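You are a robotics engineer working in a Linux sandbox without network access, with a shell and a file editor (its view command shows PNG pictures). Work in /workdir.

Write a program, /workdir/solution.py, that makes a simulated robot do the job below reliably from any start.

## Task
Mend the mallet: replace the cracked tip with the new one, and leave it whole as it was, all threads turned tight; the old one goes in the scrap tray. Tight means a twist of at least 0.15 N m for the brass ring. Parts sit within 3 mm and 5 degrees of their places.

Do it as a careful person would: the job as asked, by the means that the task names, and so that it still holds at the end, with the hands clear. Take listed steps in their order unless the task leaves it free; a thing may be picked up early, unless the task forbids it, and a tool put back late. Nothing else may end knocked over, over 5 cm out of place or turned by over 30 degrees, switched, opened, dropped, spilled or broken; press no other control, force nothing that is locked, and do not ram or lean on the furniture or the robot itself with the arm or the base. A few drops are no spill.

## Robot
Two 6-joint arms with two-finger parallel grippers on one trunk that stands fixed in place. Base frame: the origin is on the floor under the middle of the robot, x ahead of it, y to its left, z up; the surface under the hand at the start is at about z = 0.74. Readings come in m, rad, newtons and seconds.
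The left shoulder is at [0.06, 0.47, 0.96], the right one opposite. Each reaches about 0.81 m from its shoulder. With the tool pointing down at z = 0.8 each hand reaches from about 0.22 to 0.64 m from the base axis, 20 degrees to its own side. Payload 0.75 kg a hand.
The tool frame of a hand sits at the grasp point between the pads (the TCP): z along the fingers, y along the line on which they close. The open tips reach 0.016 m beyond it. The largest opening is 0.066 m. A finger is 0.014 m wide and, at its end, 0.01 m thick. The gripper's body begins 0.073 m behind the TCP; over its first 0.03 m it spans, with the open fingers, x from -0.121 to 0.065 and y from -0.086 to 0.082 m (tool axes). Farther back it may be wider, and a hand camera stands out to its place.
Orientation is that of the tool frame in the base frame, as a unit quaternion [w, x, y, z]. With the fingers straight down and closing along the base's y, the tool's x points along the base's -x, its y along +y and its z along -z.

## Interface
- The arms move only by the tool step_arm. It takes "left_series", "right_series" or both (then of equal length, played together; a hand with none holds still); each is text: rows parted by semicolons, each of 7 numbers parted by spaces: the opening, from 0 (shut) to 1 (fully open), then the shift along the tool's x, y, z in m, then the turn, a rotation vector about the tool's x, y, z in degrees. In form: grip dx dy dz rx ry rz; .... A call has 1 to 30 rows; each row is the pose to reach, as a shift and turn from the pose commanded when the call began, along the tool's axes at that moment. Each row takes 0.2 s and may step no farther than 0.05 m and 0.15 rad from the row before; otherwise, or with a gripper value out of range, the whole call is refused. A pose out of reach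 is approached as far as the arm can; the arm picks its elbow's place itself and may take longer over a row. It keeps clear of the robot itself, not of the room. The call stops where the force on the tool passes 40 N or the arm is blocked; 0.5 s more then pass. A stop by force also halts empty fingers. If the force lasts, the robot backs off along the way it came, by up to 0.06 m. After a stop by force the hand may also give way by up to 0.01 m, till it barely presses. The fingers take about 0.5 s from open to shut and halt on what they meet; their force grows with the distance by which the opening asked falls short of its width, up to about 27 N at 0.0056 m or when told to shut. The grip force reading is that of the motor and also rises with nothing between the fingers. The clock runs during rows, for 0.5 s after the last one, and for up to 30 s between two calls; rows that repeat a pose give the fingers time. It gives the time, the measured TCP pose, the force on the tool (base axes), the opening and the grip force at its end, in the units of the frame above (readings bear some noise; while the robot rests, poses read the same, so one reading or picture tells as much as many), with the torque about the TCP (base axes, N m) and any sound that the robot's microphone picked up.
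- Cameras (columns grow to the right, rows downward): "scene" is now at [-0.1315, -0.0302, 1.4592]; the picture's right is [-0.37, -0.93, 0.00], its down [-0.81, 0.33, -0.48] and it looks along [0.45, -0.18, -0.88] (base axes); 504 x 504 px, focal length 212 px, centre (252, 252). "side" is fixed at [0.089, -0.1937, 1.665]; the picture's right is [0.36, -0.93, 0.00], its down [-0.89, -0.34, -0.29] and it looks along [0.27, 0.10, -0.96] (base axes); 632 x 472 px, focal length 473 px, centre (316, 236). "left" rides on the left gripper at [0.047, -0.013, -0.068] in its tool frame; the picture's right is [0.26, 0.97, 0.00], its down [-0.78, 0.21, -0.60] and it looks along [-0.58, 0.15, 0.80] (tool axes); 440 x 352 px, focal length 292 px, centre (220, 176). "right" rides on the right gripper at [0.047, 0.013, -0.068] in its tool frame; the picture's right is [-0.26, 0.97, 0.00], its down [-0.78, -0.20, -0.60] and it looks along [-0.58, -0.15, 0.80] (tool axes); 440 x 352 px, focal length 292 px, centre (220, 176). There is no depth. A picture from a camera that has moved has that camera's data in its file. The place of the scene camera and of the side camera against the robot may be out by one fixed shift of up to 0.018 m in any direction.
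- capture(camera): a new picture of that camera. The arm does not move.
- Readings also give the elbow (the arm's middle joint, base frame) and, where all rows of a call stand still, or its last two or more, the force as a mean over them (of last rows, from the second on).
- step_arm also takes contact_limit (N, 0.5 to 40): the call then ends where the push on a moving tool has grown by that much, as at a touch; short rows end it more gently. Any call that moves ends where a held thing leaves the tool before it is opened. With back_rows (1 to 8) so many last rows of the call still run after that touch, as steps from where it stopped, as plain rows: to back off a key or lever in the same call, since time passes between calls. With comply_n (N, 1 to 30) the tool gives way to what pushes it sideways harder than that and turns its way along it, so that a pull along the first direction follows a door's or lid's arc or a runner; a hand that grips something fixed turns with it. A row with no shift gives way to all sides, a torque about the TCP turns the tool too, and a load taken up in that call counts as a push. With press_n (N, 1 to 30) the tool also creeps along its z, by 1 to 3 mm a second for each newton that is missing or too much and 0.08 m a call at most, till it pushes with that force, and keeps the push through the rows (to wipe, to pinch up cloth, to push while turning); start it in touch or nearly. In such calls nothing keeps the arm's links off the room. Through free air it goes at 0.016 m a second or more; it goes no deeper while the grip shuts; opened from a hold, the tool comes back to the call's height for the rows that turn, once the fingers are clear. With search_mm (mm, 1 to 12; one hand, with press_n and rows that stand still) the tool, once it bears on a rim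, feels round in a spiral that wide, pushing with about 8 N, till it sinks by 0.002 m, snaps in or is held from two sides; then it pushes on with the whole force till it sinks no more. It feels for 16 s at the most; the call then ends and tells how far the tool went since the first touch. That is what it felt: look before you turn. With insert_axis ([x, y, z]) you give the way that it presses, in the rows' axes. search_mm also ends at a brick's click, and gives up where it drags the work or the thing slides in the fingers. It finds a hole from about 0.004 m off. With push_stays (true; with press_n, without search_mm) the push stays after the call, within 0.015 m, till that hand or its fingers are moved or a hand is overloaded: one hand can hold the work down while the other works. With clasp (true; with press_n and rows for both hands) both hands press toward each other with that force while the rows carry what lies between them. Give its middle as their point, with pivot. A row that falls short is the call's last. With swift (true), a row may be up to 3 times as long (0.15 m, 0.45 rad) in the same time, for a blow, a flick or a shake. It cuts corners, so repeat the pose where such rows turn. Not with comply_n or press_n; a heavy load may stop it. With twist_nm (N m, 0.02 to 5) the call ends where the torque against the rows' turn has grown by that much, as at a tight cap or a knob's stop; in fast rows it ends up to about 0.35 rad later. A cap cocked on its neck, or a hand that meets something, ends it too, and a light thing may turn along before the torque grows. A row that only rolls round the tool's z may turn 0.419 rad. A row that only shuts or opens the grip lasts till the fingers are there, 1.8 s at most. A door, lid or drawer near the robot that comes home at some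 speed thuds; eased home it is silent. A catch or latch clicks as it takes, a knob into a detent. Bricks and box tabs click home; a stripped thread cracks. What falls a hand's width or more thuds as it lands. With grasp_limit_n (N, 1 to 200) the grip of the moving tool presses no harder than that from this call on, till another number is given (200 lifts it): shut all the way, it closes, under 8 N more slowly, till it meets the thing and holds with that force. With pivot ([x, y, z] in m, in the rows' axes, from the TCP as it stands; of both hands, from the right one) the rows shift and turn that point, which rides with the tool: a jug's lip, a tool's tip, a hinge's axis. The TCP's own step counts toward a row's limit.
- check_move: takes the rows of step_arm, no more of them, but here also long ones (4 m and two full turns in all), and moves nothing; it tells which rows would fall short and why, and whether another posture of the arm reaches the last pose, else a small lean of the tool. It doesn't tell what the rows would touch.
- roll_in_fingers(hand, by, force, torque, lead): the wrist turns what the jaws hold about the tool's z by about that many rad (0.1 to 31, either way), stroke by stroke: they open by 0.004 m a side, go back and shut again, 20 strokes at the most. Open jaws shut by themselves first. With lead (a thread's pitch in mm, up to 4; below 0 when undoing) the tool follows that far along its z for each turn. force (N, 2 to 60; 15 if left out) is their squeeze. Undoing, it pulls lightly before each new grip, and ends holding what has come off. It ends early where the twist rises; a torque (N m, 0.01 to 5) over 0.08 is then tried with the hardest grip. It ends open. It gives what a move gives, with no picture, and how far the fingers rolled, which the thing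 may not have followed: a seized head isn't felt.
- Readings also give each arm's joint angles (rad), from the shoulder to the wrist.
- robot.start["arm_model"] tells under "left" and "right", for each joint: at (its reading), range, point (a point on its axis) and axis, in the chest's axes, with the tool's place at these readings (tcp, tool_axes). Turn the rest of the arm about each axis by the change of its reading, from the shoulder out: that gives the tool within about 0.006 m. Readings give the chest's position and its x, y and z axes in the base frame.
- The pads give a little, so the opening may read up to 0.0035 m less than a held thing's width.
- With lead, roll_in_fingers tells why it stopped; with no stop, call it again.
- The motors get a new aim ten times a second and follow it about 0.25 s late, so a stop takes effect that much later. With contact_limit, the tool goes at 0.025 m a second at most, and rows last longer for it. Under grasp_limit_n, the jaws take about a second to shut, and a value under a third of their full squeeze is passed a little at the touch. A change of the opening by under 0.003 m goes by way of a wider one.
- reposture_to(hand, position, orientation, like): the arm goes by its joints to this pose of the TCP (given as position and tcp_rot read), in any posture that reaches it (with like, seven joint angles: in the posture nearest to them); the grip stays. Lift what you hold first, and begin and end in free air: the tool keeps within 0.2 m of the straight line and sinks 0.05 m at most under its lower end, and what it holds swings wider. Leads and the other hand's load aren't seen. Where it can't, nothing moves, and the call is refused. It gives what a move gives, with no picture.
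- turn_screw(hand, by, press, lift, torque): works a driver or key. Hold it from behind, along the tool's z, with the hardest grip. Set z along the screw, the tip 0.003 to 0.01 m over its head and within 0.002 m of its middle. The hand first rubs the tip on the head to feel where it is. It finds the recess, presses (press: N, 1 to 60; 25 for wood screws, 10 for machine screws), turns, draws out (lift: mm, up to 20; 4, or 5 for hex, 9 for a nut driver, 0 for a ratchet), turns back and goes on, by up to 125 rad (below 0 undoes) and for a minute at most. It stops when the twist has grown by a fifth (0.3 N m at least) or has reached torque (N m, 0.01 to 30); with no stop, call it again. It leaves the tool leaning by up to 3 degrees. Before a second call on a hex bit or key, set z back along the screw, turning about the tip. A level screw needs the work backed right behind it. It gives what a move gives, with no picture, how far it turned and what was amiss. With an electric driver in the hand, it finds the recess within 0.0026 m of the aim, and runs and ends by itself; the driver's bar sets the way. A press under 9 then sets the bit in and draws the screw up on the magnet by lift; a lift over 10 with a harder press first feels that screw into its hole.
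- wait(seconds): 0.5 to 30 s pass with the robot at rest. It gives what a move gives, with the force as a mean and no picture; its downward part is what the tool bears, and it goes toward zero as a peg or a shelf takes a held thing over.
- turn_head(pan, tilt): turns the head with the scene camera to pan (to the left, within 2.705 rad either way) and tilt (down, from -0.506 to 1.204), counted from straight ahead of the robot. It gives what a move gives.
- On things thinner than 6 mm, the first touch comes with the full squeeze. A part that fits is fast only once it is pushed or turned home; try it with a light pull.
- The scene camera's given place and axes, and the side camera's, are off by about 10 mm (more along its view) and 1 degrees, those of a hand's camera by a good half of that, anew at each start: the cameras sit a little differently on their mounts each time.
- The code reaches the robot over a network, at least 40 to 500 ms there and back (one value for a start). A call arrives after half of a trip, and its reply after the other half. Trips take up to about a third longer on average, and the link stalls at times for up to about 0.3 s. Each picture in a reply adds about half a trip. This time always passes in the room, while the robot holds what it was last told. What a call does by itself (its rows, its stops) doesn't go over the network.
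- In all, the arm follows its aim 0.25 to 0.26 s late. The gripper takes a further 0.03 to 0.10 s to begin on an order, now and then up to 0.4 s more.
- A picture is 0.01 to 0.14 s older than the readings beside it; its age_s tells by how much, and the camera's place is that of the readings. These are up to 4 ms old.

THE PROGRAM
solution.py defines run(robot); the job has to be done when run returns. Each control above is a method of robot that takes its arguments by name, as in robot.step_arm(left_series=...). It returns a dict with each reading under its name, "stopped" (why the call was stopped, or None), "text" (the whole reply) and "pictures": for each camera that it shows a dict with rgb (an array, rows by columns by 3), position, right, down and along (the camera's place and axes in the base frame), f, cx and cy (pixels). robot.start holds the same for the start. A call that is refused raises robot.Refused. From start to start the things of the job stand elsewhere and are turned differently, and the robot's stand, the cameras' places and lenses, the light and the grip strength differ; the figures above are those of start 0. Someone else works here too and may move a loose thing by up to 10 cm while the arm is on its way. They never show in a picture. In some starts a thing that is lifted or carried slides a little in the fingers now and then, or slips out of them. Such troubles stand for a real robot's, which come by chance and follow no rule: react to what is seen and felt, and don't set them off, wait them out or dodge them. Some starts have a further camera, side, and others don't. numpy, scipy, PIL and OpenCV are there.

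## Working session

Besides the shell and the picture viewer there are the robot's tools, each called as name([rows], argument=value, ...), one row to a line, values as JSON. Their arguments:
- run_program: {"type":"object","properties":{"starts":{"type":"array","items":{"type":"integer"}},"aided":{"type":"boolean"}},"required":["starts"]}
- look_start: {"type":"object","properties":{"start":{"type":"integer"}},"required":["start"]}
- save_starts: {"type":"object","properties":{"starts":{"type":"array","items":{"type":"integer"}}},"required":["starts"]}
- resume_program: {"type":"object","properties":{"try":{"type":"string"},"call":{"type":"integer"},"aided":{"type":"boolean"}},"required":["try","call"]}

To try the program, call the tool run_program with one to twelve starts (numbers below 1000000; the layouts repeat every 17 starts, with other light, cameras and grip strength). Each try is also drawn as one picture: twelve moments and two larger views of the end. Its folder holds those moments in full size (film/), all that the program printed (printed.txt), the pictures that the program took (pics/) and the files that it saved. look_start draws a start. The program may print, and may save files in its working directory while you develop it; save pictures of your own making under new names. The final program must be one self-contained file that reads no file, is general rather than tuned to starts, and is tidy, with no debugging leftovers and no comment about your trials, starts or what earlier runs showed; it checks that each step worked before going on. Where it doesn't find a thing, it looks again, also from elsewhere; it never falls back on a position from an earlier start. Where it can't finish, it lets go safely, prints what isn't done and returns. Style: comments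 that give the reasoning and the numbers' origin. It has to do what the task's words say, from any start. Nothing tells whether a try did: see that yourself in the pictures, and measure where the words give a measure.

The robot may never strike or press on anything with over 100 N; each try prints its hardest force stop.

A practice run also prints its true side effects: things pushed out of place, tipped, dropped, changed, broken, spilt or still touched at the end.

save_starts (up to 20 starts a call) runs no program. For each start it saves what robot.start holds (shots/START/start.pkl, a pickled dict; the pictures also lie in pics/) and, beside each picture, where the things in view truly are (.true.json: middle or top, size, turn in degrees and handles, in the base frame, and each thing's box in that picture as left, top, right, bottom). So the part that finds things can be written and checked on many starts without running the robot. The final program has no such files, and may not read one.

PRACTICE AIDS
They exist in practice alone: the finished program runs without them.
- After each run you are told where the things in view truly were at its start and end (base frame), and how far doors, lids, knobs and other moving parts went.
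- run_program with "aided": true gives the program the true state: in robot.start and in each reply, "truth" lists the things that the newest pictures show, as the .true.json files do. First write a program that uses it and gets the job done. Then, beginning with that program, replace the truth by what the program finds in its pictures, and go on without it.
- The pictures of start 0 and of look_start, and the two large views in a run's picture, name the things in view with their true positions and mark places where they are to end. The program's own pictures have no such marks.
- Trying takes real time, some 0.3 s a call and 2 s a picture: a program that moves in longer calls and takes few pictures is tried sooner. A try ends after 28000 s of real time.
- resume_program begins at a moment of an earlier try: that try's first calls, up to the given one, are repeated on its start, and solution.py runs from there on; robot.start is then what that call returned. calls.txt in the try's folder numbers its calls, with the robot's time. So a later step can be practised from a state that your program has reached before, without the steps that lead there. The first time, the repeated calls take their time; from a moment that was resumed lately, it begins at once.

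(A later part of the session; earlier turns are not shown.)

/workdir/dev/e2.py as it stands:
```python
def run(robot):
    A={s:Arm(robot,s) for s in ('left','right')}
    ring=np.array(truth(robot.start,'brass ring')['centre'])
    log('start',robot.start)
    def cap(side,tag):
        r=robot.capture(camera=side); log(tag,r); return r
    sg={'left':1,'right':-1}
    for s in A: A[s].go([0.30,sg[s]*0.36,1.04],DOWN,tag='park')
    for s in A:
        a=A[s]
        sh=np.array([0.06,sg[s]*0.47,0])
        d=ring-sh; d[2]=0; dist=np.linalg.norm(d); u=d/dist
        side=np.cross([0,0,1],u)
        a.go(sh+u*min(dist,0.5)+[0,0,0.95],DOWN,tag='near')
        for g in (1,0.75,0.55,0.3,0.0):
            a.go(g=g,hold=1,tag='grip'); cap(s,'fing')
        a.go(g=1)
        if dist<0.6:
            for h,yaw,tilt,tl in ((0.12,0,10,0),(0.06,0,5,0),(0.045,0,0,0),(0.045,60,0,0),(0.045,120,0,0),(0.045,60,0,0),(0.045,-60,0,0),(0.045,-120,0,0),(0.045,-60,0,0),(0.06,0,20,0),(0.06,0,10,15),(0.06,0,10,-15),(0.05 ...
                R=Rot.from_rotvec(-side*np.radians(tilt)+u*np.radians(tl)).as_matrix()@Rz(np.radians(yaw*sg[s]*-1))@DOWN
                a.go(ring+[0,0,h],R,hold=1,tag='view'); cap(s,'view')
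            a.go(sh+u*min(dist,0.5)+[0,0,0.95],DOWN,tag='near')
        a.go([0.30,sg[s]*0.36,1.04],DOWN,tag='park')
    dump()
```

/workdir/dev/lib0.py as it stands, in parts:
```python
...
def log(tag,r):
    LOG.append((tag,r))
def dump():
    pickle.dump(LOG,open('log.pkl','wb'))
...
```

```bash
cd /workdir; cat > dev/data.py <<'E'
import pickle,glob,numpy as np
from scipy.spatial.transform import Rotation as Rot
def q2R(q): return Rot.from_quat([q[1],q[2],q[3],q[0]]).as_matrix()
def load(run):
    L=pickle.load(open(run+'/log.pkl','rb')); out=[]; last=None
    for tag,r in L:
        if 'right_position' in r: last=r
        if tag!='start' and r.get('pictures'):
            for h in ('left','right'):
                if h in r['pictures']:
                    out.append(dict(run=run,tag=tag,hand=h,pic=r['pictures'][h],rd=last,truth=r.get('truth'),w=last[h+'_grip_width']))
    return out
E
python3 - <<'E'
import sys; sys.path.insert(0,'dev')
from data import *; import cv2
D=[d for d in load('runs/005_start1') if d['tag']=='fing']
ims=[]
for d in [D[5],D[7],D[9],D[0],D[2],D[3]]:
    im=d['pic']['rgb'][:,:,::-1]
    if d['hand']=='left': im=im[:,::-1]
    im=(255*np.clip(im/130.,0,1)**0.9).astype(np.uint8)
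    ims.append(cv2.resize(im,None,fx=1.5,fy=1.5,interpolation=cv2.INTER_CUBIC))
cv2.imwrite('tmp/a.png',np.vstack([np.hstack(ims[i*3:i*3+3]) for i in range(2)]))
print([d['w'] for d in D])
E
```

```text
[0.0659, 0.05, 0.0362, 0.0199, 0.0001, 0.0659, 0.05, 0.0358, 0.0199, 0.0]
```

View /workdir/tmp/a.png

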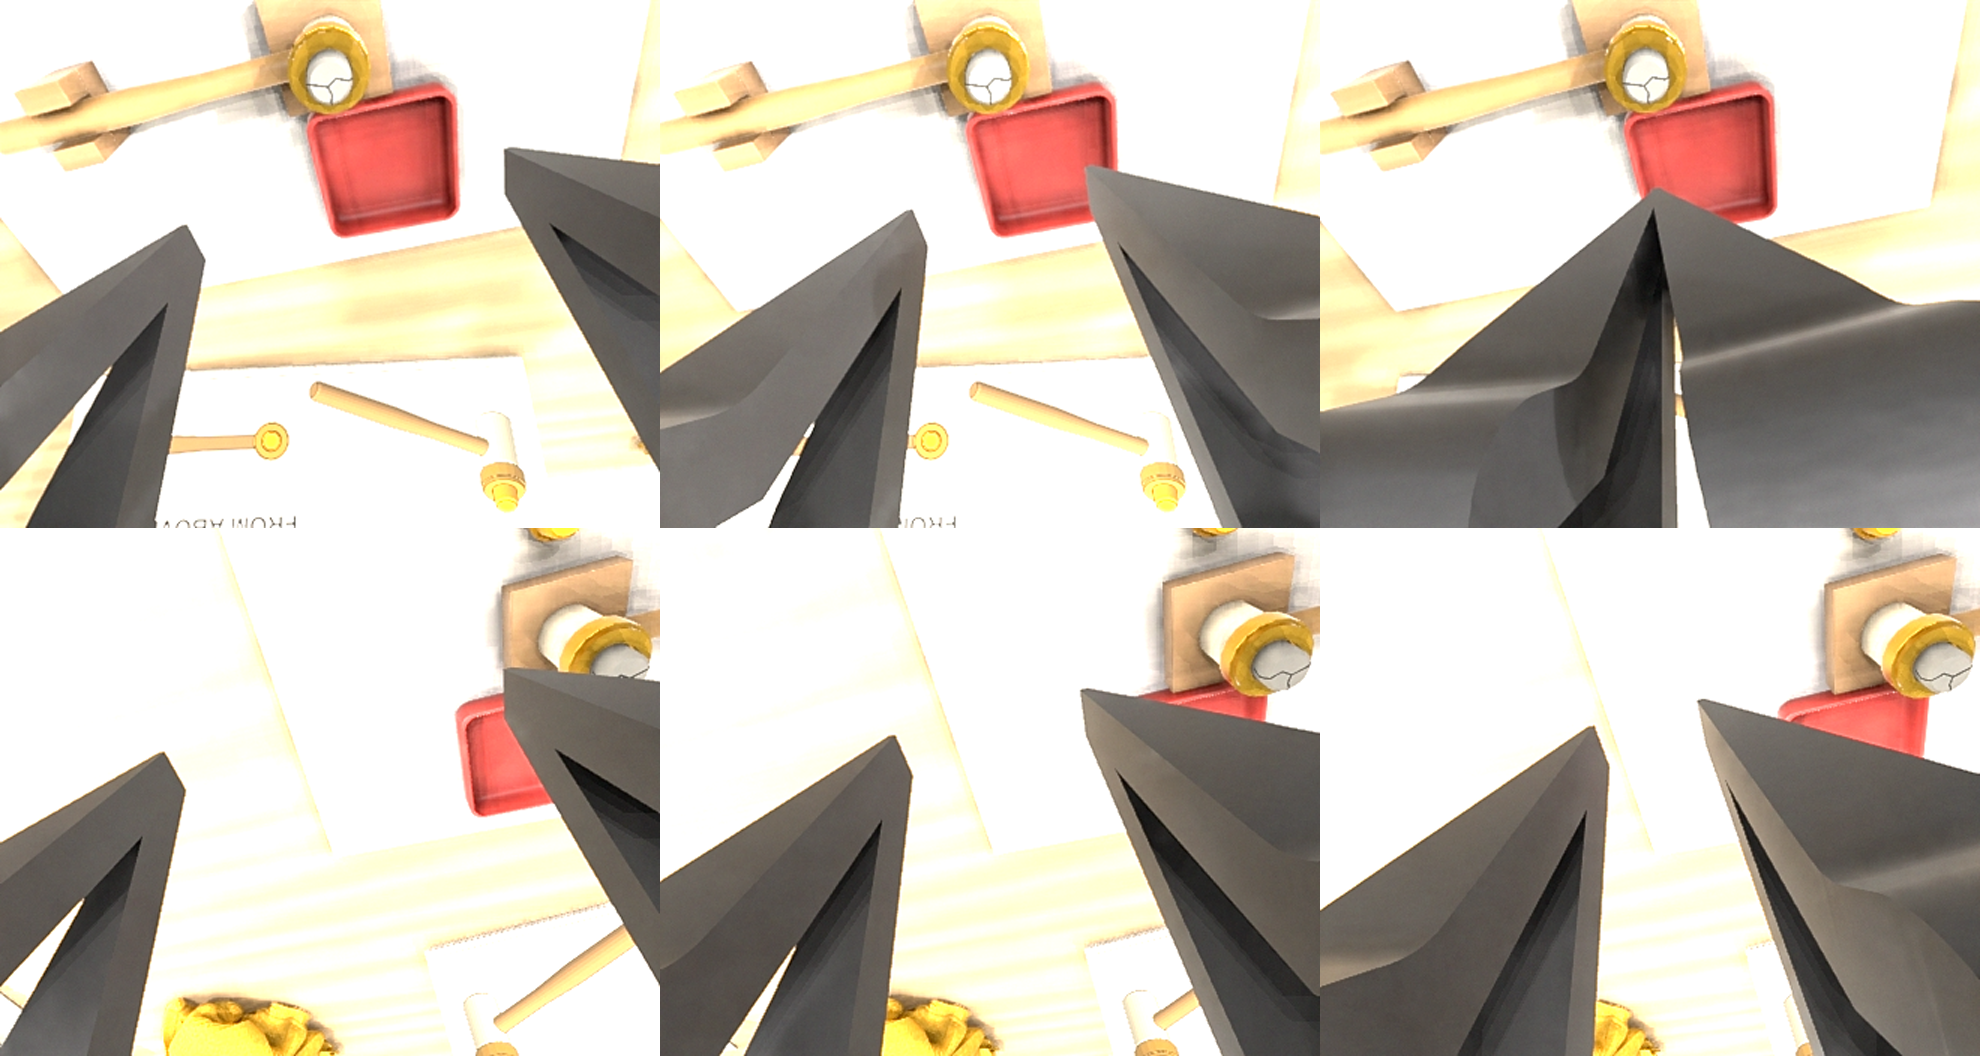

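```bash
cd /workdir; cat > dev/fing.py <<'E'
import sys; sys.path.insert(0,'dev')
from data import *; import cv2
from scipy.optimize import least_squares
from scipy.sparse import lil_matrix
np.set_printoptions(precision=4, suppress=True, linewidth=200)
items=[]
for run in sorted(glob.glob('runs/005_start*')):
    for d in load(run):
        if d['tag']=='fing' and d['w']>0.01: items.append((run.split('start')[1]+d['hand'],d['hand'],d['pic']['rgb'],d['w']))
for f in sorted(glob.glob('shots/*/start.pkl')):
    st=pickle.load(open(f,'rb'))
    for h in ('left','right'): items.append((f.split('/')[1]+h,h,st['pictures'][h]['rgb'],st[h+'_grip_width']))
def subpix(g,P,n):
    t=np.arange(-4,4.01,0.25)
    Q=P[:,None]+t[None,:,None]*n
    pr=cv2.remap(g,Q[...,0].astype('f4'),Q[...,1].astype('f4'),cv2.INTER_CUBIC)
    d=np.diff(pr,axis=1); tm=(t[1:]+t[:-1])/2
    d=np.maximum(d-0.4*d.max(1,keepdims=True),0)
    return P+((d*tm).sum(1)/(d.sum(1)+1e-9))[:,None]*n
def fitl(P):
    c=P.mean(0); u,s,vt=np.linalg.svd(P-c); return c,vt[0],s[1]/np.sqrt(len(P))
obs=[]
for key,h,rgb,w in items:
    im=rgb if h=='right' else rgb[:,::-1]
    g=im.astype('f4').max(2); m=(cv2.GaussianBlur(g,(0,0),0.8)<85).astype('u1')
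    gg=im.astype('f4').mean(2)
    m=cv2.morphologyEx(m,cv2.MORPH_OPEN,np.ones((3,3)))
    cs,_=cv2.findContours(m,cv2.RETR_EXTERNAL,cv2.CHAIN_APPROX_NONE)
    cs=sorted([c[:,0].astype(float) for c in cs if cv2.contourArea(c)>9000 and c[:,0,1].max()>345],key=lambda c:c[:,0].mean())
    if len(cs)!=2: continue
    for s,c in zip((-1,1),cs):
        i=np.argmin(c[:,1]+(0.3*c[:,0] if s>0 else -0.1*c[:,0])); c=np.roll(c,-i,0)
        a,b=c[:170],c[::-1][:170]
        outer,inner=(a,b) if s<0 else (b,a)
        k=min(range(8,50),key=lambda k:fitl(inner[:k])[2]**2*k+fitl(inner[k:120])[2]**2*(120-k))
        segs=[outer[8:85],inner[4:k-3],inner[k+4:150]]
        for j,P in enumerate(segs):
            P=P[(P[:,0]>5)&(P[:,0]<434)&(P[:,1]<346)]
            if len(P)<6 or (j==1 and w<0.03): continue
            cc,u,e=fitl(P)
            if e>0.6: continue
            n=np.array([u[1],-u[0]]); q=(cc+3*n).round().astype(int)
            if m[q[1],q[0]]: n=-n
            P=cc+np.outer((P-cc)@u,u)
            P=subpix(gg,P,n); cc,u,e=fitl(P)
            if e>0.35: continue
            t=(P-cc)@u
            obs.append((key,s,j,w,np.array([cc+u*t.min()*0.8,cc+u*t.max()*0.8])))
keys=sorted({o[0] for o in obs}); print(len(obs),len(keys))
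ki=np.array([keys.index(o[0]) for o in obs]); S=np.array([o[1] for o in obs]); J=np.array([o[2] for o in obs]); W=np.array([o[3] for o in obs]); PX=np.array([o[4] for o in obs])
c0=np.array([0.047,0.013,-0.0677]); al=np.array([-0.577,-0.1523,0.8024]); al/=np.linalg.norm(al); rt=np.array([al[1],-al[0],0]); rt/=np.linalg.norm(rt); R0=np.c_[rt,np.cross(al,rt),al]; print(R0.T)
rays=np.concatenate([(PX-[219.5,175.5])/291.6,np.ones((len(obs),2,1))],2)
def lines(m):
    return np.array([[[m[0],m[1],.016],[m[2],m[3],-.02]],[[.007,m[4],m[5]],[-.007,m[6],m[7]]],[[m[8],m[9],.016],[m[10],m[11],-.02]]])
def res(x):
    Lz=lines(x[:12]); cam=x[12:].reshape(-1,6)
    P=Lz[J].copy(); P[...,1]=(P[...,1]+W[:,None]/2)*S[:,None]
    R=(Rot.from_rotvec(cam[:,3:]).as_matrix()@R0)[ki]; c=(c0+cam[:,:3])[ki]
    Pc=np.einsum('nji,nkj->nki',R,P-c[:,None]); n=np.cross(Pc[:,0],Pc[:,1]); n/=np.linalg.norm(n[:,:2],axis=1)[:,None]
    r=291.6*np.einsum('ni,nki->nk',n,rays)
    return np.r_[r.ravel()/0.15,(cam/np.array([.003]*3+[.008]*3)).ravel()]
x=np.r_[[.007,.002,.018,.012,0,.016,0,.016,-.007,0,-.018,0],np.zeros(6*len(keys))]
o=least_squares(res,x,x_scale=0.001,max_nfev=30)
o=least_squares(res,o.x,x_scale=0.001,loss='soft_l1',f_scale=1.5,max_nfev=40)
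print(lines(o.x[:12])*1000); r=res(o.x)[:2*len(obs)].reshape(-1,2)*.15
for j in range(3):
  for s in (-1,1): print(j,s,r[(J==j)&(S==s)].mean(0),r[(J==j)&(S==s)].std(0))
cam=o.x[12:].reshape(-1,6); print('mean',cam.mean(0)*[1e3,1e3,1e3,57.3,57.3,57.3],'std',cam.std(0)*[1e3,1e3,1e3,57.3,57.3,57.3])
for k in keys:
    if (ki==keys.index(k)).sum()>12: print(k,cam[keys.index(k)]*[1e3,1e3,1e3,57.3,57.3,57.3])
E
python3 dev/fing.py
```

```text
256 37
[[-0.2552  0.9669  0.    ]
 [-0.7758 -0.2048 -0.5968]
 [-0.577  -0.1523  0.8024]]
[[[  7.2701   3.83    16.    ]
  [ 14.7798  18.7544 -20.    ]]

 [[  7.       0.2482  19.6033]
  [ -7.      -0.0666  19.0396]]

 [[ -4.279    0.3999  16.    ]
  [-17.2221   3.9711 -20.    ]]]
0 -1 [-0.0025 -0.0109] [0.1548 0.1987]
0 1 [2.3084 0.7434] [11.8944  4.3635]
1 -1 [-0.005 -0.   ] [0.1546 0.1737]
1 1 [-0.8272 -0.8188] [6.0902 3.5329]
2 -1 [-0.0119  0.0105] [0.1827 0.2107]
2 1 [-0.0566 -0.0455] [0.3534 0.3325]
mean [ 0.0566  1.0882  0.4489 -0.0432  0.0149  0.0042] std [4.2017 2.9836 5.297  0.4067 0.3139 0.3641]
0left [ 0.4144 -0.3059  4.2139  0.5711  0.5909  0.0295]
0right [ 5.6221  6.6397 -0.8239 -0.0907 -0.3206 -0.2846]
12right [-7.2576 -2.1383  9.457   0.7279  0.5172  0.1394]
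3left [ 1.3887  6.3985 -6.1662 -0.1602 -0.1419 -0.1294]
5left [-7.6172  1.7614  7.6752  0.554  -0.213  -0.1255]
```

```bash
cd /workdir; cat > dev/vis.py <<'E'
import cv2
import numpy as np
from scipy.spatial.transform import Rotation

MM = 0.001
DEG = np.pi / 180
def pose(R=None, p=(0, 0, 0)):
    T = np.eye(4)
    if R is not None: T[:3, :3] = R
    T[:3, 3] = p
    return T
def turn(v): return Rotation.from_rotvec(np.asarray(v, float)).as_matrix()
def turn_of(R): return Rotation.from_matrix(R[:3, :3]).as_rotvec()
def inv(T): return pose(T[:3, :3].T, -T[:3, :3].T @ T[:3, 3])
def apply(T, X): return np.asarray(X, float) @ T[:3, :3].T + T[:3, 3]
def unit(v): return np.asarray(v, float) / (np.linalg.norm(v, axis=-1, keepdims=True) + 1e-12)

class Picture:
    def __init__(self, data):
        self.rgb = data['rgb'].astype(np.float32)
        self.f = data['f']
        self.centre = np.array([data['cx'], data['cy']]) - 0.5
        U, _, Vt = np.linalg.svd(np.c_[data['right'], data['down'], data['along']])
        self.told = pose(U @ Vt, data['position'])
        self.h, self.w = self.rgb.shape[:2]
        self.grey = self.rgb.mean(2)
        soft = cv2.GaussianBlur(self.rgb, (0, 0), 1.5)
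        R, G, B = soft[..., 0], soft[..., 1], soft[..., 2]
        pale = (B > 0.6 * np.percentile(B, 99)) & (B > 0.78 * R) & (soft.max(2) < 250)
        if pale.sum() < 200: pale = B >= np.percentile(B, 97)
        self.white = np.median(soft[pale], 0)
        self.bal = self.rgb / self.white
        self.warm = self.bal[..., 0] - self.bal[..., 2]
        self.dark = (soft / self.white).max(2) < 0.36
    def project(self, Xc):
        return self.centre + self.f * Xc[..., :2] / np.maximum(Xc[..., 2:], 1e-3)
    def inside(self, px, margin=0):
        return (px[..., 0] >= margin) & (px[..., 0] <= self.w - 1 - margin) & (px[..., 1] >= margin) & (px[..., 1] <= self.h - 1 - margin)
    def at(self, image, px):
        x = np.clip(np.rint(px[..., 0]), 0, self.w - 1).astype(int)
        y = np.clip(np.rint(px[..., 1]), 0, self.h - 1).astype(int)
        return image[y, x]
    def edge_offsets(self, image, px, normal, reach, least):
        """offset along normal to the nearest strong fall of image"""
        t = np.arange(-reach - 2.5, reach + 2.6, 0.5)
        along = normal[:, ::-1] * [1, -1]
        prof = 0
        for side in (-1, 0, 1):
            Q = ((px + side * along)[:, None] + t[:, None] * normal[:, None]).astype(np.float32)
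            prof = prof + cv2.remap(image, Q[..., 0], Q[..., 1], cv2.INTER_LINEAR, borderMode=cv2.BORDER_REPLICATE) / 3
        fall = prof[:, :-4] - prof[:, 4:]
        t = t[2:-2]
        peak = np.zeros(fall.shape, bool)
        peak[:, 1:-1] = (fall[:, 1:-1] >= fall[:, :-2]) & (fall[:, 1:-1] > fall[:, 2:])
        merit = np.where(peak & (fall > least), np.minimum(fall, 4 * least) + 0.2 * fall, 0) * np.exp(-0.5 * (t / reach) ** 2)
        k = np.clip(merit.argmax(1), 1, len(t) - 2)
        i = np.arange(len(px))
        a, b, c = fall[i, k - 1], fall[i, k], fall[i, k + 1]
        off = t[k] + 0.25 * np.clip((a - c) / np.minimum(a - 2 * b + c, -1e-9), -1, 1)
        return off, merit.max(1) > 0

_al = unit([-0.577, -0.1523, 0.8024]); _rt = unit([_al[1], -_al[0], 0])
def nominal_mount(side):
    s = 1 if side == 'right' else -1
    al = unit([-0.577, -0.1523 * s, 0.8024]); rt = unit([al[1], -al[0], 0])
    return pose(np.c_[rt, np.cross(al, rt), al], [0.047, 0.013 * s, -0.0677])

FINGER = MM * np.array([[[7.27, 3.83, 16], [14.78, 18.75, -20]], [[7, 0.25, 19.6], [-7, -0.07, 19.04]], [[-4.28, 0.4, 16], [-17.2, 3.97, -20]]])
def finger_edges(width, model=None):
    model = FINGER if model is None else model
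    X, D, S = [], [], []
    for s in (-1, 1):
        for j, (lo, hi, n) in enumerate(((0, 0.8, 24), (0.4, 0.65, 6), (0.02, 1.0, 24))):
            a, b = (model[j] + [0, width / 2, 0]) * [1, s, 1]
            X.append(a + np.linspace(lo, hi, n)[:, None] * (b - a))
            D.append(np.tile(unit(b - a) * s * (1, -1, -1)[j], (n, 1)))
    return np.vstack(X), np.vstack(D)
def normals(pic, T, X, D):
    px = pic.project(apply(T, X))
    d = unit(pic.project(apply(T, X + 1e-4 * D)) - px)
    return px, d[:, ::-1] * [1, -1]
def step(x): return pose(turn(x[3:]), x[:3])
def solve(residual, n_par, sigma, scale, x=None, rounds=6):
    """robust Gauss-Newton"""
    x = np.zeros(n_par) if x is None else x.copy()
    for _ in range(rounds):
        r = residual(x)
        J = np.stack([(residual(x + 1e-6 * e) - r) / 1e-6 for e in np.eye(n_par)], 1)
        w = 1 / (1 + (r / scale) ** 2) ** 2 / scale ** 2 / 4
        H = J.T @ (w[:, None] * J) + np.diag(1 / sigma ** 2)
        x = x - np.linalg.solve(H, J.T @ (w * r) + x / sigma ** 2)
    return x, residual(x), np.linalg.inv(H)

def fit_mount(side, views, model=None):
    M0 = nominal_mount(side)
    g = np.arange(-18, 18.1, 1.5) * MM
    grid = np.stack(np.meshgrid(g, g, g), -1).reshape(-1, 3)
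    score = -0.5 * ((grid / 0.005) ** 2).sum(1) * 0.002
    for pic, width in views:
        X, D = finger_edges(width, model)
        _, n = normals(pic, inv(M0), X, D)
        X, n = X[::3], n[::3]
        px = pic.project((X[None] - M0[:3, 3] - grid[:, None]) @ M0[:3, :3])
        light = cv2.GaussianBlur(np.clip(pic.bal.max(2), 0.25, 0.55), (0, 0), 2)
        score = score + (pic.at(light, px + 4 * n) - pic.at(light, px - 4 * n)).mean(1)
    x = np.r_[grid[score.argmax()], 0, 0, 0]
    mount = lambda x: pose(turn(x[3:]) @ M0[:3, :3], M0[:3, 3] + x[:3])
    for reach in (7, 4, 2.5, 2):
        found = []; total = 0
        for pic, width in views:
            X, D = finger_edges(width, model)
            px, n = normals(pic, inv(mount(x)), X, D)
            off, ok = pic.edge_offsets(-pic.bal.mean(2), px, n, reach, 0.06)
            ok &= pic.inside(px, 4); total += pic.inside(px, 4).sum()
            found.append((pic, X[ok], n[ok], (px + off[:, None] * n)[ok], ok))
        res = lambda x: np.concatenate([((pic.project(apply(inv(mount(x)), X)) - q) * n).sum(1) for pic, X, n, q, _ in found])
        x, r, C = solve(res, 6, np.array([5 * MM] * 3 + [0.5 * DEG] * 3), reach / 4, x)
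    return mount(x), (np.abs(r) < 0.8).sum() / total, found, x
E
cat > dev/fing2.py <<'E'
import sys; sys.path.insert(0,'dev')
from data import *; from vis import *; import vis
from scipy.optimize import least_squares
np.set_printoptions(precision=3, suppress=True, linewidth=200)
groups={}
for run in sorted(glob.glob('runs/005_start*')):
    for d in load(run):
        if d['tag']=='fing' and d['w']>0.03: groups.setdefault((run.split('start')[1],d['hand']),[]).append((Picture(d['pic']),d['w']))
for f in sorted(glob.glob('shots/*/start.pkl')):
    st=pickle.load(open(f,'rb'))
    for h in ('left','right'): groups.setdefault((f.split('/')[1],h),[]).append((Picture(st['pictures'][h]),st[h+'_grip_width']))
def lines(m):
    return np.array([[[m[0],m[1],.016],[m[2],m[3],-.02]],[[.007,m[4],m[5]],[-.007,m[6],m[7]]],[[m[8],m[9],.016],[m[10],m[11],-.02]]])
F=FINGER; m=np.r_[F[0,0,:2],F[0,1,:2],F[1,0,1:],F[1,1,1:],F[2,0,:2],F[2,1,:2]]
sig=np.array([.004]*3+[.008]*3)
for it in range(3):
    G=[]
    for (s,h),views in groups.items():
        M,q,found,x=fit_mount(h,views,lines(m))
        if q>0.6: G.append((s,h,views,found,x))
        elif it==2: print('bad',s,h,q)
    # Schur-type joint Gauss-Newton
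    xs=[g[4] for g in G]
    for k in range(4):
        A=np.zeros((12,12)); b=np.zeros(12); keep=[]; allr=[]
        for (s,h,views,found,_),x in zip(G,xs):
            M0=nominal_mount(h)
            def res(v):
                T=inv(pose(turn(v[15:])@M0[:3,:3],M0[:3,3]+v[12:15]))
                return np.concatenate([((pic.project(apply(T,finger_edges(w,lines(v[:12]))[0][ok]))-q)*n).sum(1) for (pic,X,n,q,ok),(_,w) in zip(found,views)])
            v=np.r_[m,x]; r=res(v); J=np.stack([(res(v+1e-6*e)-r)/1e-6 for e in np.eye(18)],1); allr.append(r)
            w=1/(1+(r/.5)**2)**2/.5**2
            H=J.T@(w[:,None]*J); g=J.T@(w*r); H[12:,12:]+=np.diag(1/sig**2); g[12:]+=x/sig**2
            Hi=np.linalg.inv(H[12:,12:]); A+=H[:12,:12]-H[:12,12:]@Hi@H[12:,:12]; b+=g[:12]-H[:12,12:]@Hi@g[12:]; keep.append((Hi,H[12:,:12],g[12:]))
        dm=-np.linalg.solve(A+np.eye(12)*1e5,b); m=m+dm
        xs=[x-Hi@(g+B@dm) for x,(Hi,B,g) in zip(xs,keep)]
    xs=np.array(xs); u=[1e3]*3+[57.3]*3
    print(len(G),np.median(np.abs(np.concatenate(allr))),'mean',xs.mean(0)*u,'std',xs.std(0)*u)
print((lines(m)*1000).round(2).tolist())
for g,x in zip(G,xs):
    if len(g[2])>1: print(g[0],g[1],x*u, fit_mount(g[1],g[2][-1:],lines(m))[3]*u)
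E
time python3 dev/fing2.py
```

```text
74 0.07385017637848623 mean [ 0.004 -0.168  0.055 -0.007  0.001  0.017] std [4.257 3.097 5.498 0.342 0.308 0.357]
74 0.07327469990862032 mean [-0.001 -0.192  0.052 -0.014  0.001  0.01 ] std [4.262 3.074 5.528 0.336 0.314 0.357]
74 0.07339160293871251 mean [ 0.    -0.192  0.052 -0.015  0.001  0.009] std [4.262 3.079 5.528 0.338 0.316 0.357]
[[[8.25, 2.32, 16.0], [15.69, 17.5, -20.0]], [[7.0, -0.23, 16.19], [-7.0, 0.18, 15.96]], [[-1.51, -0.02, 16.0], [-14.38, 3.52, -20.0]]]
0 left [ 1.952  0.456  1.766 -0.555  0.436  0.031] [ 2.094  0.679  1.754 -0.44   0.34   0.11 ]
0 right [ 7.095  6.076 -3.962 -0.299 -0.226 -0.478] [ 7.045  6.387 -3.988 -0.16  -0.197 -0.38 ]
1 left [-2.484  3.253  8.761  0.539 -0.187  0.223] [-2.57   3.037  8.811  0.413 -0.154  0.16 ]
1 right [ 1.087 -3.257  3.794  0.341 -0.029  0.047] [ 1.141 -3.444  3.732  0.274 -0.058 -0.03 ]
12 left [ 0.141  2.404  7.985  0.168 -0.06  -0.651] [ 0.16   2.427  7.989  0.16  -0.079 -0.62 ]
12 right [-5.663 -2.312  6.766  0.685  0.391  0.069] [-5.505 -2.603  6.723  0.544  0.274 -0.035]
3 left [ 2.827 -6.347 -8.842  0.176 -0.167  0.099] [ 2.857 -6.534 -8.789  0.089 -0.21   0.048]
3 right [-1.967 -3.165 -4.179  0.327 -0.274  0.019] [-2.084 -3.241 -4.209  0.297 -0.209 -0.004]
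4 left [-3.247  0.841  0.426  0.109 -0.013 -0.513] [-3.13   0.746  0.416  0.05  -0.084 -0.514]
4 right [ 1.332 -2.869 -1.622  0.083 -0.588 -0.026] [ 1.211 -2.88  -1.762  0.09  -0.48  -0.04 ]
5 left [-6.09  -1.806  5.123 -0.642 -0.342  0.088] [-6.146 -1.677  5.034 -0.566 -0.278  0.129]
5 right [-3.58  -3.606 -0.715 -0.483 -0.434  0.436] [-3.633 -3.509 -0.819 -0.414 -0.383  0.448]
real	1m9.913s
user	1m1.295s
sys	0m8.231s
```

```bash
cd /workdir; python3 - <<'E'
s=open('dev/vis.py').read()
s=s.replace("[[[7.27, 3.83, 16], [14.78, 18.75, -20]], [[7, 0.25, 19.6], [-7, -0.07, 19.04]], [[-4.28, 0.4, 16], [-17.2, 3.97, -20]]]","[[[8.25, 2.32, 16.0], [15.69, 17.5, -20.0]], [[8.0, -0.26, 16.2], [-1.5, 0.02, 16.05]], [[-1.51, -0.02, 16.0], [-14.38, 3.52, -20.0]]]").replace("(0.4, 0.65, 6)","(0.25, 0.75, 6)")
s+='''
def box(x0, x1, y0, y1, z0, z1):
    return MM * np.array([[x, y, z] for x in (x0, x1) for y in (y0, y1) for z in (z0, z1)], float)
def lathe(profile, sides=48, phase=0.0):
    a = phase + np.arange(sides) * 2 * np.pi / sides
    return MM * np.vstack([np.c_[r * np.cos(a), r * np.sin(a), np.full(sides, z)] for r, z in profile])

def outline(pic, T, solids, spacing=4.0):
    """solids: list of (vertices, warm, weight) painted in order. Returns vertex pair indices and fractions"""
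    ids = np.zeros((pic.h, pic.w), np.uint8)
    hulls = []
    for k, (V, warm, weight) in enumerate(solids):
        Vc = apply(T, V)
        if Vc[:, 2].min() < 0.01:
            hulls.append(None); continue
        px = pic.project(Vc)
        h = cv2.convexHull(px.astype(np.float32), returnPoints=False)[:, 0]
        cv2.fillConvexPoly(ids, np.rint(np.clip(px[h], -2e4, 2e4) * 16).astype(np.int32), k + 1, shift=4)
        hulls.append((h, px[h], Vc[h, 2]))
    warm_of = np.array([0] + [s[1] for s in solids])
    out = []
    for k, hull in enumerate(hulls):
        if hull is None or solids[k][2] == 0: continue
        h, px, z = hull
        d = np.roll(px, -1, 0) - px
        L = np.linalg.norm(d, axis=1); cum = np.r_[0, np.cumsum(L)]
        s = np.arange(spacing / 2, cum[-1], spacing)
        i = np.searchsorted(cum, s) - 1; j = (i + 1) % len(h)
        u = (s - cum[i]) / L[i]
        p = px[i] + u[:, None] * d[i]
        n = unit(d[i])[:, ::-1] * [1, -1]
        own = (pic.at(ids, p - 1.5 * n) == k + 1)
        o1, o2 = pic.at(ids, p + 1.5 * n), pic.at(ids, p + 4 * n)
        sign = solids[k][1] - warm_of[o1]
        ok = own & (o1 < k + 1) & (warm_of[o1] == warm_of[o2]) & (sign != 0) & pic.inside(p, 3) & (warm_of[pic.at(ids, p - 4 * n)] == solids[k][1])
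        v = u * z[i] / (u * z[i] + (1 - u) * z[j])
        out.append((k, h[i][ok], h[j][ok], v[ok], (n * sign[:, None])[ok]))
    return out, ids
def points(solids, out):
    return np.vstack([solids[k][0][i] * (1 - v[:, None]) + solids[k][0][j] * v[:, None] for k, i, j, v, n in out] + [np.zeros((0, 3))])
'''
open('dev/vis.py','w').write(s)
E
cat > dev/scn.py <<'E'
import sys; sys.path.insert(0,'dev')
from data import *; from vis import *; import json
np.set_printoptions(precision=3, suppress=True, linewidth=200)
P0=dict(bx0=-170,bx1=250,by0=-110,by1=150,kx0=-30,kx1=30,ky0=-30,ky1=30,kh=12,hr=15,hz=28,h1=7.5,h2=9,hx1=60,hx2=120,hx3=189,rx0=140,rx1=160,ry=22,ryi=10,rh=42,rb=20,rr=18.3,rz0=50,rz1=63,tr=9.5,tr2=8.5,tz=77)
def model(P):
    h=lambda prof: lathe(prof,24)[:,[2,0,1]]+[0,0,P['hz']*MM]
    return [(box(P['kx0'],P['kx1'],P['ky0'],P['ky1'],0,P['kh']),1,1),
     (box(P['rx0'],P['rx1'],-P['ry'],P['ry'],0,P['rb']),1,1),
     (box(P['rx0'],P['rx1'],P['ryi'],P['ry'],0,P['rh']),1,1),
     (box(P['rx0'],P['rx1'],-P['ry'],-P['ryi'],0,P['rh']),1,1),
     (lathe([(P['hr'],P['kh']),(P['hr'],50)]),0,1),
     (h([(P['h1'],15),(P['h1'],P['hx1'])]),1,1),(h([(P['h1'],P['hx1']),(P['h2'],P['hx2'])]),1,1),(h([(P['h2'],P['hx2']),(P['h2'],P['hx3'])]),1,1),
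     (lathe([(P['rr'],P['rz0']),(P['rr'],P['rz1'])]),1,1),
     (lathe([(P['tr'],64),(P['tr'],72),(P['tr2'],P['tz'])]),0,1)]
def board(P):
    C=MM*np.array([[P['bx0'],P['by0'],0],[P['bx1'],P['by0'],0],[P['bx1'],P['by1'],0],[P['bx0'],P['by1'],0]])
    t=np.linspace(0.02,0.98,60)[:,None]
    return np.vstack([C[i]+t*(C[(i+1)%4]-C[i]) for i in range(4)]),np.vstack([np.tile(unit(C[(i+1)%4]-C[i]),(60,1)) for i in range(4)])
def measure(pic,T,P,reach,search=True):
    S=model(P); out,ids=outline(pic,T,S)
    X=points(S,out); n=np.vstack([o[4] for o in out]); lab=np.concatenate([np.full(len(o[1]),o[0]) for o in out])
    B,D=board(P); px,nb=normals(pic,T,B,D); okb=pic.inside(px,3)&(apply(T,B)[:,2]>0.03)&(pic.at(ids,px)==0)
    X=np.vstack([X,B[okb]]); n=np.vstack([n,nb[okb]]); lab=np.r_[lab,np.full(okb.sum(),-1)]
    px=pic.project(apply(T,X))
    free=~pic.at(cv2.dilate(pic.dark.astype('u1'),np.ones((9,9))),px).astype(bool)
    if not search: return px[free],n[free]
    off,ok=pic.edge_offsets(pic.warm,px,n,reach,0.05); ok&=free
    fn=lambda P:np.vstack([points(model(P),out),board(P)[0][okb]])[ok]
    return fn,X[ok],n[ok],(px+off[:,None]*n)[ok],lab[ok],free.sum()
def fit(pic,T,P,reaches):
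    for reach in reaches:
        fn,X,n,q,lab,tot=measure(pic,T,P,reach)
        x,r,C=solve(lambda x:((pic.project(apply(step(x)@T,X))-q)*n).sum(1),6,np.array([.02]*3+[.1]*3),reach/3)
        T=step(x)@T
    return T,(np.abs(r)<1).sum()/tot,(fn,X,n,q,lab,r)
def coarse(pic,T,P):
    px,n=measure(pic,T,P,0,False)
    g=np.arange(-60,61,3.); G=np.stack(np.meshgrid(g,g),-1).reshape(-1,2)
    W=cv2.GaussianBlur(np.clip(pic.warm,0,0.25),(0,0),3)
    Q=px[None]+G[:,None]
    sc=((pic.at(W,Q-5*n)-pic.at(W,Q+5*n))*pic.inside(Q)).sum(1); d=G[sc.argmax()]/pic.f
    return step(np.array([0,0,0,-d[1],d[0],0]))@T
def site(run):
    t=[t for t in pickle.load(open(run+'/log.pkl','rb'))[0][1]['truth'] if t['name']=='brass ring'][0]
    return pose(turn([0,0,t['yaw']*DEG]),t['centre'][:2]+[0.748])
if __name__=='__main__':
    D=[]
    for run in sorted(glob.glob('runs/005_start*')):
        S=site(run); L=load(run)
        M={h:fit_mount(h,[(Picture(d['pic']),d['w']) for d in L if d['hand']==h and d['tag']=='fing' and d['w']>.03])[0] for h in ('left','right')}
        for d in L:
            if d['tag']!='view': continue
            d['P']=pic=Picture(d['pic']); d['S']=S; d['M']=M[d['hand']]
            d['tool']=pic.told@inv(nominal_mount(d['hand']))
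            T=inv(d['tool']@d['M'])@S
            d['T'],d['q'],_=fit(pic,coarse(pic,T,P0),P0,(16,12,8,6,4,3)); D.append(d)
    P=dict(P0); free=[k for k in P if k not in ('bx0','bx1','by0','by1','hx1','hx2','rb')]
    for it in range(6):
        A=np.eye(len(free))/25.; b=np.zeros(len(free)); R=[];Lb=[]
        for d in D:
            d['T'],d['q'],(fn,X,n,q,lab,r)=fit(d['P'],d['T'],P,(8,5,3) if it<4 else (3,2))
            if d['q']<0.3: continue
            res=lambda X,x:((d['P'].project(apply(step(x)@d['T'],X))-q)*n).sum(1)
            Jp=np.stack([(res(fn({**P,k:P[k]+.01}),np.zeros(6))-r)/.01 for k in free],1); Jx=np.stack([(res(X,1e-6*e)-r)/1e-6 for e in np.eye(6)],1)
            w=1/(1+(r/(2 if it<3 else 1))**2)**2; Hi=np.linalg.inv(Jx.T@(w[:,None]*Jx)); Bm=Jx.T@(w[:,None]*Jp)
            A+=Jp.T@(w[:,None]*Jp)-Bm.T@Hi@Bm; b+=Jp.T@(w*r)-Bm.T@Hi@(Jx.T@(w*r)); R.append(r);Lb.append(lab)
        for k,v in zip(free,-np.linalg.solve(A,b)): P[k]=round(P[k]+v,2)
        R=np.concatenate(R);Lb=np.concatenate(Lb)
        print(np.mean([d['q'] for d in D]).round(2),[round(np.median(np.abs(R[Lb==l])),2).item() for l in np.unique(Lb)])
    print({k:float(v) for k,v in P.items()}); print(np.array([d['q'] for d in D]).round(2))
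    ims=[]
    for d in D[::8][:12]:
        T,qq,(fn,X,n,q,lab,r)=fit(d['P'],d['T'],P,(3,)); im=d['pic']['rgb'][:,:,::-1].copy()
        for p,e in zip(d['P'].project(apply(T,X)),r): cv2.circle(im,np.int32(p*16),16,(0,160,0) if abs(e)<.7 else (255,0,255),-1,cv2.LINE_AA,4)
        ims.append(im)
    cv2.imwrite('tmp/a.png',np.vstack([np.hstack(ims[i*4:i*4+4]) for i in range(3)]))
    pickle.dump(([{k:d[k] for k in ('run','hand','rd','S','M','tool','T','q')} for d in D],P),open('tmp/scn.pkl','wb'))
E
time python3 dev/scn.py
```

```text
0.67 [0.09, 0.41, 0.3, 1.4, 0.69, 0.47, 0.79, 0.56, 0.29, 0.82, 1.0]
0.95 [0.07, 0.15, 1.85, 0.49, 0.38, 0.17, 0.11, 0.21, 0.55, 0.25, 0.31]
0.96 [0.06, 0.12, 0.11, 0.13, 0.14, 0.15, 0.1, 0.17, 0.68, 0.19, 0.22]
0.96 [0.06, 0.12, 0.1, 0.12, 0.13, 0.16, 0.1, 0.16, 0.69, 0.19, 0.21]
0.96 [0.06, 0.12, 0.1, 0.11, 0.12, 0.15, 0.1, 0.16, 0.71, 0.19, 0.21]
0.96 [0.06, 0.11, 0.09, 0.11, 0.13, 0.15, 0.1, 0.15, 0.74, 0.19, 0.21]
{'bx0': -170.0, 'bx1': 250.0, 'by0': -110.0, 'by1': 150.0, 'kx0': -30.03, 'kx1': 29.91, 'ky0': -29.98, 'ky1': 29.91, 'kh': 15.94, 'hr': 15.82, 'hz': 30.22, 'h1': 6.81, 'h2': 9.35, 'hx1': 60.0, 'hx2': 120.0, 'hx3': 182.68, 'rx0': 131.56, 'rx1': 155.84, 'ry': 21.86, 'ryi': 10.46, 'rh': 41.2, 'rb': 20.0, 'rr': 18.28, 'rz0': 50.8, 'rz1': 61.18, 'tr': 9.9, 'tr2': 9.67, 'tz': 75.46}
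[1.   1.   0.98 0.97 0.88 0.98 0.98 0.97 0.98 0.99 0.99 0.97 0.99 0.95 0.95 0.95 0.94 0.86 0.93 0.96 0.97 0.97 0.96 0.95 0.93 0.95 1.   1.   0.99 0.99 0.91 0.99 0.97 0.94 0.98 0.99 0.96 0.99 1.
 0.98 0.93 0.94 0.98 0.97 0.98 0.97 0.97 0.96 0.95 0.86 0.93 0.94 0.98 0.94 0.95 0.96 0.96 0.93 0.96 0.96 0.96 0.9  0.96 0.93 0.93 1.   0.98 0.97 0.94 0.99 0.96 0.95 0.96 0.96 1.   0.99 0.98 0.97
 1.   1.   1.   0.96 0.94 0.95 0.96 0.94 0.96 1.   1.   1.   0.99]
real	1m5.908s
user	1m4.074s
sys	0m1.845s
```

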